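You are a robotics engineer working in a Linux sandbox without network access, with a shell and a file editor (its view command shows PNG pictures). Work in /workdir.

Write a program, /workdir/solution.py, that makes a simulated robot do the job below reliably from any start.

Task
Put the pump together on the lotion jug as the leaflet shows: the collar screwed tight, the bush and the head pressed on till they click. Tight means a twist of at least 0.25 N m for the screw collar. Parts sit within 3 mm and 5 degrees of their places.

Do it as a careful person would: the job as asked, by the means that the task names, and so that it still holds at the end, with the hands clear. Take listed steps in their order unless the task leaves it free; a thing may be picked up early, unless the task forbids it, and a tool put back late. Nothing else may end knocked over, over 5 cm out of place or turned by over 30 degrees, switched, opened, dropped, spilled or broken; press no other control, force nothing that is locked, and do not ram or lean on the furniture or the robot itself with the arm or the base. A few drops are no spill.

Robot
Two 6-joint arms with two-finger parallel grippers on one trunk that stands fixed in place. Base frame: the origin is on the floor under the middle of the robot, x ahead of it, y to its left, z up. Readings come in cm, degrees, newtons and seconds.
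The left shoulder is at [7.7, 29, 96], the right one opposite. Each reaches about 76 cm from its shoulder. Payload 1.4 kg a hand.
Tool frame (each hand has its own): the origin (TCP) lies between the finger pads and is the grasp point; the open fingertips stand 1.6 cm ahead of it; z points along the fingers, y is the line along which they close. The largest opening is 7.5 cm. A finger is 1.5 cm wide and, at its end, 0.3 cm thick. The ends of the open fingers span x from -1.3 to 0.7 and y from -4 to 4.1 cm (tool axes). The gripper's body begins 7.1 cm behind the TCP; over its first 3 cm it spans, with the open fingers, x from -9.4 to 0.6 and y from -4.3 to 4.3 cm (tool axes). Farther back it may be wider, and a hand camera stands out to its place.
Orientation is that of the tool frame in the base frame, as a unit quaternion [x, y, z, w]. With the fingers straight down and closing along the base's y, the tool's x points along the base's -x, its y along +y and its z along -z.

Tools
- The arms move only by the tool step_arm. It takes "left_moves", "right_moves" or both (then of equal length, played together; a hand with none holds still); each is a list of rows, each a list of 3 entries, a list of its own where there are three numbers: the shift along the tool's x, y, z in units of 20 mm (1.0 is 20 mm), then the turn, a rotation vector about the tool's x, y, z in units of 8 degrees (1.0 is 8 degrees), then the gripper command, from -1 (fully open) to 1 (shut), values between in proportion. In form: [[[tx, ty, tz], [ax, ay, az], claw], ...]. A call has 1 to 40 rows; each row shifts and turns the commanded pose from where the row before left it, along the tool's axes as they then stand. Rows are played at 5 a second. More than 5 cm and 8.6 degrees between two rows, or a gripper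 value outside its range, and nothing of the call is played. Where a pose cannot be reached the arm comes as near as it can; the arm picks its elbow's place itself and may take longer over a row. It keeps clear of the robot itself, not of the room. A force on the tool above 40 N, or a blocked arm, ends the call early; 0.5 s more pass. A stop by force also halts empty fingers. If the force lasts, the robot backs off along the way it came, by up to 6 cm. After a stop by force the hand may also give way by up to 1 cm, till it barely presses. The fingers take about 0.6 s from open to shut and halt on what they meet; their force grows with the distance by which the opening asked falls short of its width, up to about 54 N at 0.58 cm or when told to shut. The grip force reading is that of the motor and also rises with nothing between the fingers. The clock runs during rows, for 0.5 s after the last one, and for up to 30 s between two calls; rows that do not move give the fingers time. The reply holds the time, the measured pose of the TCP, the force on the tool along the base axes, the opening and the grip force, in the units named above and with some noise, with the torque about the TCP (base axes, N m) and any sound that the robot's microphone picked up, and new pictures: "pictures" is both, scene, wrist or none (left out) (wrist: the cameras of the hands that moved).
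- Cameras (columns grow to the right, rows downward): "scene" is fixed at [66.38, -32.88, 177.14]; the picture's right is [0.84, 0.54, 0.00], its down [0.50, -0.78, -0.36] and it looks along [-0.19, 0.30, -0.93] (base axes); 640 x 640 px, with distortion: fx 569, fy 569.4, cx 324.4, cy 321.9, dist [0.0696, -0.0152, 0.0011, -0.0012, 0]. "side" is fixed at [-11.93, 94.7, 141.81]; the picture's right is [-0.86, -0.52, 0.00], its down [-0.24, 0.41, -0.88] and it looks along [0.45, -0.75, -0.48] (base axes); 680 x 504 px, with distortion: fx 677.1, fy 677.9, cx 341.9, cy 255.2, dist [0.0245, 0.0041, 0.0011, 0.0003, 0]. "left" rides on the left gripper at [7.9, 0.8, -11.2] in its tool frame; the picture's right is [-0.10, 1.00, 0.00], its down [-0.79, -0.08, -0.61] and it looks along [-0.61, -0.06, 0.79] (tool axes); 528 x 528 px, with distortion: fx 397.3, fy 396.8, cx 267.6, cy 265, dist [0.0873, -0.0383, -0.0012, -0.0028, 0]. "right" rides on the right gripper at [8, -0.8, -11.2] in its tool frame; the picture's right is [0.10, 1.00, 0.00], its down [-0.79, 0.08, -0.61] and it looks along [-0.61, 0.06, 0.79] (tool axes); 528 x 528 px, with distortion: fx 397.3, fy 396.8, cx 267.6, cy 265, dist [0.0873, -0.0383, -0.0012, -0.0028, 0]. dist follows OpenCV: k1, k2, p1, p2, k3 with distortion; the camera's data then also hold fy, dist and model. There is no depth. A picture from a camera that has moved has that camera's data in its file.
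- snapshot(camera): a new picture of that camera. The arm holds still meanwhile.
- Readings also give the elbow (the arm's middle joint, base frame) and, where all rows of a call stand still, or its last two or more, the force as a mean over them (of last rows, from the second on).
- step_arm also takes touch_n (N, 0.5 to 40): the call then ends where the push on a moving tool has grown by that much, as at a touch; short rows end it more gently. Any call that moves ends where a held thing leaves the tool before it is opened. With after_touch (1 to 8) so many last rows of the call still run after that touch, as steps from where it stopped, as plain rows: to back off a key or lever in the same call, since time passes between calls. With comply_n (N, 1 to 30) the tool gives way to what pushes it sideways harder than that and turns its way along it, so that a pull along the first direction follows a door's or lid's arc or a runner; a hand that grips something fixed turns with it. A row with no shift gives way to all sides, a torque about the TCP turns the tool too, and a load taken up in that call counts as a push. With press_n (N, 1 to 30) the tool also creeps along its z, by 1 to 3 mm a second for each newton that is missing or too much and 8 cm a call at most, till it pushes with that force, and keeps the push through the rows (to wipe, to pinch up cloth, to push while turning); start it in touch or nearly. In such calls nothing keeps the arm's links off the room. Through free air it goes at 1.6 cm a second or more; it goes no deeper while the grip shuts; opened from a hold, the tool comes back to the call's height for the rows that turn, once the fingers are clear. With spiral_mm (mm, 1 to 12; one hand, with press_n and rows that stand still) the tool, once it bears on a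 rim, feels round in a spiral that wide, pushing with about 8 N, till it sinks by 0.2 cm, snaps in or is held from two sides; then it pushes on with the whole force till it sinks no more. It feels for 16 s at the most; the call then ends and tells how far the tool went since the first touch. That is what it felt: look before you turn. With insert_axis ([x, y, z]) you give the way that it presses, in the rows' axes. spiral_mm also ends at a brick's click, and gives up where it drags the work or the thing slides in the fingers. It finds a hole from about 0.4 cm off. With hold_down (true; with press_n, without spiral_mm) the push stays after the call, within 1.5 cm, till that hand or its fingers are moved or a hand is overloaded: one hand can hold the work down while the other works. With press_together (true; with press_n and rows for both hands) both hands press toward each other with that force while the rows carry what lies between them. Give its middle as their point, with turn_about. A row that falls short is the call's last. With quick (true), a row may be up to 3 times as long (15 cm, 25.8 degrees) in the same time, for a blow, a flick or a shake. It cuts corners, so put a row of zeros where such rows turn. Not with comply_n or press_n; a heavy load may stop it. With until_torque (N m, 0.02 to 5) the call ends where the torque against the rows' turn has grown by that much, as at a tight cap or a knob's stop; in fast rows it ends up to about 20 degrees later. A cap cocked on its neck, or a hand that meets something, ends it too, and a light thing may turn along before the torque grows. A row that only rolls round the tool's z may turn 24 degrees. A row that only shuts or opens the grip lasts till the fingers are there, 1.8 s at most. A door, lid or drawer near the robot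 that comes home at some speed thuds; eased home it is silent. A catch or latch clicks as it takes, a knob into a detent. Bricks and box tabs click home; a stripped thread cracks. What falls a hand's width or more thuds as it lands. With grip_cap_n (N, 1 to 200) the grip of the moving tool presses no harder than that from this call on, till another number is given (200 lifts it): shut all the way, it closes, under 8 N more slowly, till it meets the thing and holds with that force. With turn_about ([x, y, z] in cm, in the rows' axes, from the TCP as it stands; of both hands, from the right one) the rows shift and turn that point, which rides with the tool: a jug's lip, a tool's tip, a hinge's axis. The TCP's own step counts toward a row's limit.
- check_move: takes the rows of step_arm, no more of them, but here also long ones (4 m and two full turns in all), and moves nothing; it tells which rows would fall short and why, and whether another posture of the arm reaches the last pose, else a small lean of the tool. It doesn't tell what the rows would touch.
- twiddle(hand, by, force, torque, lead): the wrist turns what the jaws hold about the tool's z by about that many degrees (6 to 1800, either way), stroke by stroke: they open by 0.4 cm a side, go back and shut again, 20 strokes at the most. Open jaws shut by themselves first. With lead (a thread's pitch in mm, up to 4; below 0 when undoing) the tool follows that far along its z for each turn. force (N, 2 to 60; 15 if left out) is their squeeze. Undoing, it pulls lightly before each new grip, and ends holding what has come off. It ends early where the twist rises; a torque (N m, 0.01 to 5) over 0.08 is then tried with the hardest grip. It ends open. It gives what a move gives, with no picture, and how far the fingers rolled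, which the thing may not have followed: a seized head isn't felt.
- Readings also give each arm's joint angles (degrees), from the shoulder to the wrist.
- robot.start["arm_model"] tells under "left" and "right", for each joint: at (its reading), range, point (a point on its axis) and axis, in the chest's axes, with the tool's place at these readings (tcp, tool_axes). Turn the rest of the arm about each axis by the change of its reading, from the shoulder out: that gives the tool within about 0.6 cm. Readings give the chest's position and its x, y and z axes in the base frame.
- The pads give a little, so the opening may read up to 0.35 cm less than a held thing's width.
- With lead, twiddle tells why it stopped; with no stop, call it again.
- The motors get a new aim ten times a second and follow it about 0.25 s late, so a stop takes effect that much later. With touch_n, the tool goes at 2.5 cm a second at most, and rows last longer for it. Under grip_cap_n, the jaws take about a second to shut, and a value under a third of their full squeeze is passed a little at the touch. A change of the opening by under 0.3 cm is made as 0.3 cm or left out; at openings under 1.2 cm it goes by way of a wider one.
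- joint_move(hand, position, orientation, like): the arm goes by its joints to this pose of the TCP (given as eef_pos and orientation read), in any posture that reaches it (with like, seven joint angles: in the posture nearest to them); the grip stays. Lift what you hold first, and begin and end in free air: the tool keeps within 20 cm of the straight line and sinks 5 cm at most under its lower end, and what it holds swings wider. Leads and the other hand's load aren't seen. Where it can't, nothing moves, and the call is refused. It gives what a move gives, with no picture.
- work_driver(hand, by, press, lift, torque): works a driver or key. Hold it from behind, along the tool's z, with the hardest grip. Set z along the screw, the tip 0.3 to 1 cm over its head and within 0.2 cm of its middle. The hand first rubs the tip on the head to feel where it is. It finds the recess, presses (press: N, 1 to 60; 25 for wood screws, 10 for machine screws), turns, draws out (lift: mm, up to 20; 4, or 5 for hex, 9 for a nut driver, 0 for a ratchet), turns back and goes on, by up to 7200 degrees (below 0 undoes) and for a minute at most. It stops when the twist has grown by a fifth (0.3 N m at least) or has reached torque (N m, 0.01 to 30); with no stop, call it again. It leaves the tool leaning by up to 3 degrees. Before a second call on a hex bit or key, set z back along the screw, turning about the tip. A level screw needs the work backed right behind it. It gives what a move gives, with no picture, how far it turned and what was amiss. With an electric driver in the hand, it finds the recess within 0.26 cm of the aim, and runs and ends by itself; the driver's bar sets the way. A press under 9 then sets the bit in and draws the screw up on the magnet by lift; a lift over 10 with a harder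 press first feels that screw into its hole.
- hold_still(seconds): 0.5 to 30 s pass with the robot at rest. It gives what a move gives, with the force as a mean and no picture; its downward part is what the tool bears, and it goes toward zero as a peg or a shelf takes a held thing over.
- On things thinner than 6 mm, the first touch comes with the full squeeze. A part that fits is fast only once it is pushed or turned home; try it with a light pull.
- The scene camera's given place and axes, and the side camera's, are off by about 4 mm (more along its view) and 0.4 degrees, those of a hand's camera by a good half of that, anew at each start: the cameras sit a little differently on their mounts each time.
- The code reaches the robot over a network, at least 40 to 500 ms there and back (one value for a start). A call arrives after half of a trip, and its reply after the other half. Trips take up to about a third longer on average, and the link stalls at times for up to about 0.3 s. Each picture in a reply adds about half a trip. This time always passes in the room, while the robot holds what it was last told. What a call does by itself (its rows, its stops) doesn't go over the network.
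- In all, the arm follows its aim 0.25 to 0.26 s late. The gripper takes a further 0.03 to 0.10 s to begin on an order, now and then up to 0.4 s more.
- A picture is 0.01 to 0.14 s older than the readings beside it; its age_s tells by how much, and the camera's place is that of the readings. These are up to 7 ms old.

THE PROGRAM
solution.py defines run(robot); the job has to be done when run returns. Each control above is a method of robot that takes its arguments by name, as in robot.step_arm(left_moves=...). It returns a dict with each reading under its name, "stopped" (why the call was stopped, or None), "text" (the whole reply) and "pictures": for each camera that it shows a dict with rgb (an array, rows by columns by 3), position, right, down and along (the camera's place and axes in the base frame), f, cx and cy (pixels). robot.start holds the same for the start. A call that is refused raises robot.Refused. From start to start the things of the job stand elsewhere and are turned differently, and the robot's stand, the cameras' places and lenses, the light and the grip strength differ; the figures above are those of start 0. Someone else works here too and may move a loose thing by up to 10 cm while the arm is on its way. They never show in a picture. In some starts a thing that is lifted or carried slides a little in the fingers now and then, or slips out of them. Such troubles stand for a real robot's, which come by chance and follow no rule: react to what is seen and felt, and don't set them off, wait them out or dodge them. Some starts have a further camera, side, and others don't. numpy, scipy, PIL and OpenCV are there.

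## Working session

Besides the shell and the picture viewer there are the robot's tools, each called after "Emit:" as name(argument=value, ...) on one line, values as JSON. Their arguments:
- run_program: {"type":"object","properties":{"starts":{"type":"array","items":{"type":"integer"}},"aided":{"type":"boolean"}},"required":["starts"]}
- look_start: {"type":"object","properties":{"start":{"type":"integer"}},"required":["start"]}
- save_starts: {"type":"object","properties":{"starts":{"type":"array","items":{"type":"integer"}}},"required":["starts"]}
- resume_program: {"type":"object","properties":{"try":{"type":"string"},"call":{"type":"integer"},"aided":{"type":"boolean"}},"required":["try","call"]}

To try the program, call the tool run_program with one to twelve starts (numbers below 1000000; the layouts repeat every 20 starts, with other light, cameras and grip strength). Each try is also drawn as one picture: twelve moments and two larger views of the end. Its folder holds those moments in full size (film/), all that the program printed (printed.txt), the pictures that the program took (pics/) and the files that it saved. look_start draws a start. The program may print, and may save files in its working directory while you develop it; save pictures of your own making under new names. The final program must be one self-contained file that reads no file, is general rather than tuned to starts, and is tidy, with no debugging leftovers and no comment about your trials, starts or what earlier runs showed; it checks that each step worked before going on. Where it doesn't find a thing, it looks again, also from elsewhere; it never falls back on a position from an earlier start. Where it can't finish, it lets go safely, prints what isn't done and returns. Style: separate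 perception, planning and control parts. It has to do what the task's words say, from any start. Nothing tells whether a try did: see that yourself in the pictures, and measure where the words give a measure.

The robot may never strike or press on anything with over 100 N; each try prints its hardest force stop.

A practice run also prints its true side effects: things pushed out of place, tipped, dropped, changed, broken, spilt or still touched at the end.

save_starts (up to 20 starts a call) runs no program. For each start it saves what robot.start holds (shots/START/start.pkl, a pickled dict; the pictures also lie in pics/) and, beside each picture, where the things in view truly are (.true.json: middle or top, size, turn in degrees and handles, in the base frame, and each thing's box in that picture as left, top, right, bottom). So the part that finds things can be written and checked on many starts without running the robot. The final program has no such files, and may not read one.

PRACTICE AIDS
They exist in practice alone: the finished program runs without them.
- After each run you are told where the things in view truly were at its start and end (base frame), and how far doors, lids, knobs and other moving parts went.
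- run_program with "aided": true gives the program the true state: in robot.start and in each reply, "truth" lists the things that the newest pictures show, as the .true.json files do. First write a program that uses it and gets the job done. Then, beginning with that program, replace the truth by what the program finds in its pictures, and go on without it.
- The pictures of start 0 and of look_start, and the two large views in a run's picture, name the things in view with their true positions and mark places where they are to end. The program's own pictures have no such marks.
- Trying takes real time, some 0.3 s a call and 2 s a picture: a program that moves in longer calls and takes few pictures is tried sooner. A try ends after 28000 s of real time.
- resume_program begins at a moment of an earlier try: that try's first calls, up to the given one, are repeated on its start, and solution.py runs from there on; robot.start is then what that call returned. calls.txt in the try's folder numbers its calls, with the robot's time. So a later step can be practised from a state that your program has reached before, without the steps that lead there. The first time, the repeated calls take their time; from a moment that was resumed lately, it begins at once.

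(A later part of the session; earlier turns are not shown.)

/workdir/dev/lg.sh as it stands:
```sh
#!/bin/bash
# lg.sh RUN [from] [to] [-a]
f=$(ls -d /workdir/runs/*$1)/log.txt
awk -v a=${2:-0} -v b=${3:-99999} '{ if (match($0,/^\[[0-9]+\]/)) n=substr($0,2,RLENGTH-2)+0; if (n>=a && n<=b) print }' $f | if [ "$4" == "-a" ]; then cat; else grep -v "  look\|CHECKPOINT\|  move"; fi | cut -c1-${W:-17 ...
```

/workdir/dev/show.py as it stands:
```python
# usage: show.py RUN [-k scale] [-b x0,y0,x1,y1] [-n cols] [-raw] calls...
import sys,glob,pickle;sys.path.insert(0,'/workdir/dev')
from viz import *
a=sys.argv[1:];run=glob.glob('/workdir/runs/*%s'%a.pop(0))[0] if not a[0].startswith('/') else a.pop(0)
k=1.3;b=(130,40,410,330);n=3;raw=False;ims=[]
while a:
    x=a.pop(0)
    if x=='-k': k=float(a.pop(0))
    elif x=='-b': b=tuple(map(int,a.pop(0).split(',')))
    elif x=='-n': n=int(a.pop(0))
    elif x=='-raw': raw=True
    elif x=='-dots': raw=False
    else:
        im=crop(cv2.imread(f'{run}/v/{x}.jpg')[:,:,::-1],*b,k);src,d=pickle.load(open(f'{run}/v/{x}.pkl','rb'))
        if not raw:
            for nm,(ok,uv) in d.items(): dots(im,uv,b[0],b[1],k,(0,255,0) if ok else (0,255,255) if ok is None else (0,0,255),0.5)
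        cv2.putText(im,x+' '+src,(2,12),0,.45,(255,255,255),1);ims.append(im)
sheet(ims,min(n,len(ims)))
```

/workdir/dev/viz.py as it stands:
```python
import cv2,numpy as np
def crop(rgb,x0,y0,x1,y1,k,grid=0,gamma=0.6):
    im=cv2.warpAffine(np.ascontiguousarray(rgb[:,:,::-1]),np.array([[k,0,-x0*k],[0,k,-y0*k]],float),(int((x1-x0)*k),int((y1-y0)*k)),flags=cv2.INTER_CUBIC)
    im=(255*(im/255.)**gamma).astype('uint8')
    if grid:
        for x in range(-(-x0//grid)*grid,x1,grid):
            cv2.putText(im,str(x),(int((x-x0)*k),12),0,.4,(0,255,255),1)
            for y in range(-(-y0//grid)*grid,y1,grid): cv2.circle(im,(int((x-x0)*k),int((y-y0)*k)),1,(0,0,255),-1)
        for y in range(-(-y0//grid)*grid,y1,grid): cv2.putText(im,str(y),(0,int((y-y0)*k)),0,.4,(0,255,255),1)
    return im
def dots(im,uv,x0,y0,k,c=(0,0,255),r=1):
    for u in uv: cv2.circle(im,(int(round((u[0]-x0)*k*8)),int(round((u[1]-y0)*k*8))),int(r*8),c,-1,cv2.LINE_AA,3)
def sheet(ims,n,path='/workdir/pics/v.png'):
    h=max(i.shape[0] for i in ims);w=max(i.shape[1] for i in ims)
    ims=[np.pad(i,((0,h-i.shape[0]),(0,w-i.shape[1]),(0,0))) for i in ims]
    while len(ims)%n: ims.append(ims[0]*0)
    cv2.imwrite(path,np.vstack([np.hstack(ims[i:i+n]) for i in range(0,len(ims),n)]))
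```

View /workdir/pics/v.png

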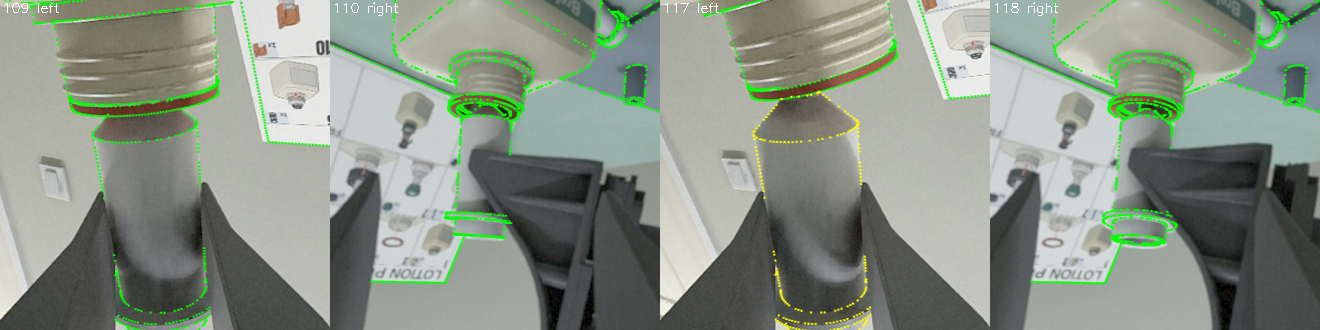

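```bash
cd /workdir; grep "^\[13[4-9]\]" runs/020_start6/replies.txt | sed 's/| left_orient.*| right_eef_pos/| right_eef_pos/; s/| right_mean force[^|]*|//; s/| right_ft[^|]*|//' | cut -c1-520; echo; W=150 dev/lg.sh 020_start0 18 | grep -v "TRUTH\|grasp error\|opening\|stroke\|twist" | awk 'NR<46 || /head/ || /clip/' | head -90
```

```text
[134] step_arm {'left_moves': 19, 'pictures': 'none'} time: 351.2 | left_eef_pos: [36.3, 18.72, 102.75] | right_eef_pos: [33.83, 9.75, 80.5] | right_orientation: [-0.414, 0.885, 0.093, 0.191] | right_force: [0.5, 0.5, -1.1]  right_grip_width: 3.08 | right_grasp_force: 27.1 | right_joint angles: [55.1, 42.8, 0.0, 87.2, 25.4, 91.6, 4.7] | right_elbow: [17.41, -13.6, 115.39] | left joints allow a turn about the tool's z of: [0.0, -10.0] | chest position: [0.0, 0.0, 96.0] | chest axes: [[1.0, 0.0, 0.0], [0.0, 1.0, 0.0]
[136] step_arm {'right_moves': 35, 'pictures': 'none'} time: 353.3 | left_eef_pos: [36.32, 18.72, 102.75] | right_eef_pos: [33.79, 9.73, 80.54] | right_orientation: [-0.414, 0.885, 0.093, 0.19] | right_force: [0.1, 0.0, -1.9]  right_grip_width: 3.08 | right_grasp_force: 27.1 | right_joint angles: [55.2, 42.8, 0.0, 87.2, 25.6, 91.6, 4.7] | right_elbow: [17.41, -13.6, 115.39] | right hand out of reach, approached as far as the arm can: row 1 (row 1: the arm would meet the other arm; short by 1.7 cm and 1.0 degrees) |
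[139] step_arm {'left_moves': 3, 'pictures': 'none'} time: 356.3 | left_eef_pos: [36.32, 18.72, 102.75] | right_eef_pos: [33.8, 9.75, 80.59] | right_orientation: [-0.414, 0.885, 0.094, 0.19] | right_force: [-0.6, -0.1, -2.2]  right_ft_torque: [0.04, -0.03, 0.0] | right_grip_width: 3.08 | right_grasp_force: 27.1 | right_joint angles: [55.1, 42.7, 0.0, 87.2, 25.6, 91.6, 4.7] | right_elbow: [17.4, -13.71, 115.41] | left joints allow a turn about the tool's z of: [0.0, 0.0] | chest position: [0.0, 0.0, 96.0] | chest ax

[28] gasket OnJug l 0.3 ->-39/19 h0.6 w0.7
[33] SETBACK gasket a pose is out of reach
[35] gasket OnJug l 1.3 ->-70/16 h0.6 w0.7
[44] miss [0.01 0.11 0.  ] turn 0.04 height -0.07
[45] SETBACK gasket a pose is out of reach
[50]   on jug gasket True ['0.93/320 0.93/320 0.93/320 0.93/320 0.23/320']
[50] rests gasket height 0.20 miss [0.15 0.   0.  ] turn 0.48
[50] barrel OnTable l 5.1 6/26>24/26 h0.0 w3.2
[61] barrel OnTable l 4.6 ->24/26 h0.0 w3.2
[62] STOPPED stopped in row 4 (left hand): the held thing left the tool; the commanded pose is now the measured one
[62] SETBACK barrel stopped in row 4 (left hand): the held thing left the tool; the commanded pose is now the measured one
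[68]   found barrel [53.65 11.57 76.5 ] tilt 84 support 0.81
[68] barrel OnTable l 5.1 1/26>24/26 h0.0 w3.2
[79] barrel OnTable l 4.6 ->24/26 h0.0 w3.2
[87] barrel OnJug l 3.0 24/4>-40/80 h4.0 w3.2
[97] barrel OnJug l 2.3 ->-40/81 h4.0 w3.2
[106] miss [-0.2  -0.22  0.  ] turn 0.48 height -0.08
[110] miss [0.08 0.08 0.  ] turn 0.16 height 0.15
[113] down 0.00 [-0.1  -0.13  0.  ] 0.05
[117]   on jug barrel True ['0.75/170 0.70/188 0.69/180 0.17/225 0.18/225 0.07/217 0.08/224 0.09/227 0.07/224 0.07/230', '0.82/271 0.84/275 0.84/272 0
[117] rests barrel height -0.05 miss [-0.29 -0.28  0.  ] turn 3.29
[117] steel ball OnJug l 0.3 10/0>-40/30 h7.9 w1.4
[129] steel ball OnJug l 0.3 ->-40/30 h8.2 w1.4
[138] miss [-0.09  0.14  0.  ] turn 0.00 height 0.21
[142]   on jug steel ball False ['0.00/0', '0.00/0']
[142] rests steel ball height -0.00 miss [0. 0. 0.] turn 0.00
[150]   found spring [34.29 32.77 77.04] tilt 0 support 0.68
[150] spring OnJug l 0.5 8/30>-40/30 h4.8 w2.5
[161] spring OnJug l 0.1 ->-37/30 h4.8 w2.5
[170] miss [-0.05 -0.09  0.  ] turn 0.55 height -0.18
[172] down 0.00 [-0.1  -0.01  0.  ] 0.30
[176]   on jug spring False ['0.00/0 0.00/0 0.28/28 0.17/28 0.21/179 0.22/162 0.22/208 0.26/180 0.20/266 0.15/320 0.15/320 0.16/320', '0.00/0 0.00/0 0
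[176] rests spring height 0.00 miss [0.02 0.02 0.  ] turn 0.00
[176] piston OnJug l 0.2 -0/30>-41/30 h0.2 w1.8
[187] piston OnJug l 0.1 ->-41/32 h0.2 w1.8
[196] miss [ 0.   -0.02  0.  ] turn 0.49 height 0.03
[198] down 0.00 [0.03 0.06 0.  ] 0.08
[202]   on jug piston True ['0.73/179 0.71/182', '0.74/142 0.74/142']
[202] rests piston height 0.00 miss [-0.04  0.04  0.  ] turn 0.81
[202] bush OnJug r 0.4 10/20>30/20 h0.7 w3.2
[214] bush OnJug r 0.0 ->30/19 h0.7 w3.2
[223] miss [0.13 0.   0.  ] turn 0.39 height -0.27
[227] miss [-0.01 -0.04  0.  ] turn 0.13 height -0.13
[229] down 0.00 [ 0.04 -0.03  0.  ] 0.03
[233]   on jug bush True ['0.78/183 0.79/184 0.79/183', '0.85/284 0.84/285 0.84/285']
[413] clip OnTable r 3.3 109/20>20/20 h0.0 w2.6
[425] clip OnTable r 2.1 ->21/21 h0.0 w2.6
[433] clip OnJug r 0.5 20/20>-3/20 h0.1 w2.6
[444] clip OnJug r 0.1 ->-2/19 h0.1 w2.6
[458] SETBACK clip the clip met something on its way down
[461] clip OnJug r 0.6 ->-3/18 h0.1 w2.6
[476]   on jug clip True ['0.77/137 0.77/153', '0.71/210 0.74/220']
[476] rests clip height 0.01 miss [ 0.05 -0.03  0.  ] turn 0.81
[476] head OnJug r 0.2 -33/20>-3/20 h0.7 w3.8
[488] head OnJug r 0.1 ->-3/20 h0.7 w3.8
[503]   on jug head False ['0.24/265 0.24/266', '0.32/276 0.35/277']
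[506]   on jug head False ['0.32/255 0.30/251 0.30/253 0.29/249 0.24/217 0.23/218 0.25/247 0.26/251 0.26/243 0.21/235 0.16/218 0.19/209']
[509]   on jug head False ['0.18/285 0.22/285 0.23/287 0.15/277 0.16/276 0.17/279 0.20/275 0.23/277 0.24/284 0.21/279 0.18/282 0.20/271']
[515]   found head [ 31.87 -15.52  75.43] tilt 179 support 0.77
[515] head OnTable r 14.3 63/41>62/26 h0.0 w2.5
[526] head OnTable r 12.7 ->62/26 h0.0 w2.6
[534] head OnTable r 13.0 62/24>-11/20 h0.0 w2.5
[537]   found head [ 39.46 -26.8   76.31] tilt 178 support 0.78
[537] SETBACK head the head does not lie as it seemed to
[539] head OnTable r 10.2 50/28>-79/38 h0.0 w2.5
[549] head OnTable r 8.7 ->-79/39 h0.0 w2.6
[557] head OnJug r 5.5 94/34>-78/80 h0.7 w2.5
[561]   found head [ 37.23 -26.53  76.34] tilt 178 support 0.75
[561] SETBACK head the head does not lie as it seemed to
[563] head OnTable l 7.8 -52/48>15/16 h0.0 w2.5
[567]   found head [ 37.11 -26.29  76.22] tilt 180 support 0.66
[567] SETBACK head the head does not lie as it seemed to
[569] head OnTable r 8.5 16/40>-46/26 h0.0 w2.5
[573]   found head [ 37.09 -26.4   76.25] tilt 179 support 0.74
[573] SETBACK head the head does not lie as it seemed to
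[575] head OnTable l 7.8 -53/50>15/16 h0.0 w2.5
[586] head OnTable l 6.2 ->15/16 h0.0 w2.6
[595]   found head [35.28 36.82 75.48] tilt 176 support 0.79
[595] head OnTable l 8.1 11/39>62/26 h0.0 w2.5
[598]   found head [35.26 36.77 75.39] tilt 179 support 0.73
[606] head OnTable l 6.7 ->61/25 h0.0 w2.6
[614]   found head [38.44 35.95 75.46] tilt 176 support 0.57
[614] head OnTable l 8.2 56/49>15/16 h0.0 w2.5
[617]   found head [38.44 35.89 75.41] tilt 180 support 0.73
[617] SETBACK head the head does not lie as it seemed to
[619] head OnTable l 8.0 -25/50>15/16 h0.0 w2.5
[622]   found head [38.47 35.89 75.37] tilt 179 support 0.71
[622] SETBACK head the head does not lie as it seemed to
[624] head OnTable l 8.3 55/51>15/16 h0.0 w2.5
[635] head OnTable l 6.2 ->14/16 h0.0 w2.6
```

```bash
cd /workdir; grep -ho "^\[[0-9]*\] step_arm {'[a-z]*_moves': [0-9]*\|[a-z]* hand out of reach[^|]*" runs/020_start{0,1,4,6}/replies.txt | grep -B1 "out of reach" | grep -v "^--" | paste - - | cut -c1-330 | head -20; grep "^\[\(32\|33\|45\|46\)\]" runs/020_start0/replies.txt | sed 's/| [a-z]*_mean force[^|]*//g; s/| [a-z]*_ft[^|]*//g; s/| [a-z]*_force[^|]*//g;s/| [a-z]*_grasp_force[^|]*//g; s/| chest.*//' | cut -c1-620; W=200 dev/lg.sh 020_start0 29 47 -a | grep -v CHECK | cut -c1-150
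```

```text
[597] step_arm {'left_moves': 24	left hand out of reach, approached as far as the arm can: row 22 (row 22: the arm would meet the robot's body; short by 0.4 cm and 1.0 degrees) 
[134] step_arm {'left_moves': 19	left hand out of reach, approached as far as the arm can: row 15 (row 15: the arm would meet the other arm; short by 1.8 cm and 4.0 degrees) 
[136] step_arm {'right_moves': 35	right hand out of reach, approached as far as the arm can: row 1 (row 1: the arm would meet the other arm; short by 1.7 cm and 1.0 degrees) 
[141] step_arm {'left_moves': 5	left hand out of reach, approached as far as the arm can: row 1 (row 1: the arm would meet the other arm; short by 1.9 cm and 4.0 degrees) 
[143] step_arm {'right_moves': 35	right hand out of reach, approached as far as the arm can: row 1 (row 1: the arm would meet the other arm; short by 1.9 cm and 1.0 degrees) 
[148] step_arm {'left_moves': 5	left hand out of reach, approached as far as the arm can: row 1 (row 1: the arm would meet the other arm; short by 1.9 cm and 4.0 degrees) 
[150] step_arm {'right_moves': 35	right hand out of reach, approached as far as the arm can: row 1 (row 1: the arm would meet the other arm; short by 1.9 cm and 1.0 degrees) 
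[194] step_arm {'right_moves': 37	right hand out of reach, approached as far as the arm can: row 21 (row 21: the arm would meet the other arm; short by 0.5 cm and 4.0 degrees) 
[198] step_arm {'left_moves': 13	left hand out of reach, approached as far as the arm can: row 10 (row 10: joint 4 at its end (1 is at the shoulder); short by 0.4 cm and 0.0 degrees) 
[200] step_arm {'left_moves': 17	left hand out of reach, approached as far as the arm can: row 3 (row 3: the arm would meet the other arm; short by 0.6 cm and 2.0 degrees) 
[202] step_arm {'right_moves': 39	right hand out of reach, approached as far as the arm can: row 1 (row 1: the arm would meet the other arm; short by 0.8 cm and 5.0 degrees) 
[209] step_arm {'right_moves': 16	right hand out of reach, approached as far as the arm can: row 1 (row 1: the arm would meet the other arm; short by 0.4 cm and 3.0 degrees) 
[213] step_arm {'left_moves': 13	left hand out of reach, approached as far as the arm can: row 1 (row 1: the arm would meet the other arm; short by 0.4 cm and 0.0 degrees) 
[45] step_arm {'left_moves': 3, 'pictures': 'none'} time: 99.6 | left_eef_pos: [45.68, -3.92, 88.65] | left_orientation: [0.569, 0.81, -0.08, 0.116] | left_grip_width: 1.7 | left_joint angles: [40.4, 61.1, 0.0, 32.9, 71.7, 82.1, -28.9] | left_elbow: [25.09, 13.68, 108.8] | right_eef_pos: [36.1, -10.48, 95.45] | right_orientation: [-0.269, 0.86, 0.132, 0.413] | right_grip_width: 7.5 | right_joint angles: [32.1, -13.5, 0.0, 135.3, 6.9, 87.7, -1.5] | right_elbow: [2.5, -32.2, 121.7] | left joints allow a turn about the tool's z of: [90.0, -150.0] 
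[46] step_arm {'left_moves': 3, 'pictures': 'none'} time: 100.8 | left_eef_pos: [45.68, -3.92, 88.65] | left_orientation: [0.569, 0.81, -0.08, 0.116] | left_grip_width: 1.7 | left_joint angles: [40.4, 61.1, 0.0, 32.9, 71.7, 82.1, -28.9] | left_elbow: [25.09, 13.68, 108.8] | right_eef_pos: [36.1, -10.48, 95.46] | right_orientation: [-0.269, 0.86, 0.132, 0.413] | right_grip_width: 7.5 | right_joint angles: [32.1, -13.5, 0.0, 135.3, 6.8, 87.7, -1.5] | right_elbow: [2.5, -32.2, 121.7] | left joints allow a turn about the tool's z of: [90.0, -150.0] 
[30]   look right holder 0.80/1/72, left board 0.59/3/320, left board 0.61/3/320, leaflet 0.79/16/295, jug 0.79/3/320, gasket 0.83/1/124, barrel 0.74/
[32]   look left holder 0.96/6/80, right board 0.87/1/320, leaflet 0.87/3/73, jug 0.72/7/320, gasket 0.87/3/320, bush 0.88/0/221, collar 0.70/1/320
[33]   look right holder 0.90/0/71, left board 0.72/1/320, leaflet 0.75/8/207, jug 0.73/2/320, gasket 0.79/1/159, barrel 0.76/0/278
[33] SETBACK gasket a pose is out of reach
[35] gasket OnJug l 1.3 ->-70/16 h0.6 w0.7
[37]   look right holder 0.85/0/44, left board 0.69/2/320, leaflet 0.87/3/109, jug 0.67/1/320, gasket 0.66/1/171, barrel 0.77/1/197
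[39]   look left holder 0.84/1/62, right board 0.86/3/320, jug 0.73/5/320, gasket 0.85/0/320, bush 0.84/0/118, collar 0.63/0/137
[40]   look right holder 0.89/0/43, left board 0.69/1/320, leaflet 0.96/2/96, jug 0.66/0/320, gasket 0.77/1/162, barrel 0.79/0/197
[43]   look left holder 0.71/2/65, right board 0.86/8/310, jug 0.68/2/320, gasket 0.81/0/320, bush 0.71/0/74, collar 0.73/0/119
[44]   look right holder 0.86/0/44, left board 0.70/1/320, leaflet 0.91/1/95, jug 0.61/0/320, gasket 0.73/1/154, barrel 0.78/0/197
[44] miss [0.01 0.11 0.  ] turn 0.04 height -0.07
[45] SETBACK gasket a pose is out of reach
```

```bash
cd /workdir; W=170 dev/lg.sh 020_start0 608 628 -a | sed 's/leaflet[^,]*,//; s/holder[^,]*,//; s/left board[^,]*,//g' | grep -v CHECK;  python dev/show.py 020_start0 -n 4 -k 1.1 -b 120,20,420,320 503 614 617 622
```

```text
[608]   look left  head 0.72/0/320
[610]   look left  head 0.72/0/320
[614]   look left  head! 0.13/3/320, head! 0.22/11/320
[614]   found head [38.44 35.95 75.46] tilt 176 support 0.57
[614] head OnTable l 8.2 56/49>15/16 h0.0 w2.5
[617]   look left  head? 0.38/2/320, head? 0.51/4/320
[617]   found head [38.44 35.89 75.41] tilt 180 support 0.73
[617] SETBACK head the head does not lie as it seemed to
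[619] head OnTable l 8.0 -25/50>15/16 h0.0 w2.5
[622]   look left    jug 0.57/1/137, jug 0.62/2/129, head 0.52/1/320, head 0.53/1/320
[622]   found head [38.47 35.89 75.37] tilt 179 support 0.71
[622] SETBACK head the head does not lie as it seemed to
[624] head OnTable l 8.3 55/51>15/16 h0.0 w2.5
[627]   look left  head 0.74/2/320
```

View /workdir/pics/v.png

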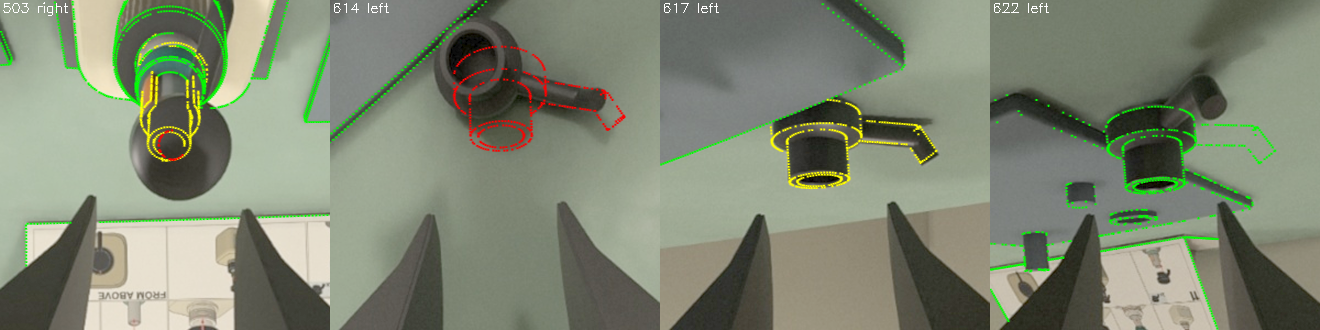

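```bash
cd /workdir && ls && wc -l src/*
```

```text
build.py
dev
pics
runs
shots
solution.py
src
src_v0
start0
tab.py
     9 src/_head.py
   334 src/a_geometry.py
   144 src/b_parts.py
    86 src/c_kinematics.py
   255 src/d_view.py
   166 src/e_belief.py
   274 src/f_scene.py
   158 src/g_finder.py
   402 src/m_planner.py
   149 src/p_control.py
   128 src/s_looking.py
   327 src/t_task.py
  2432 total
```

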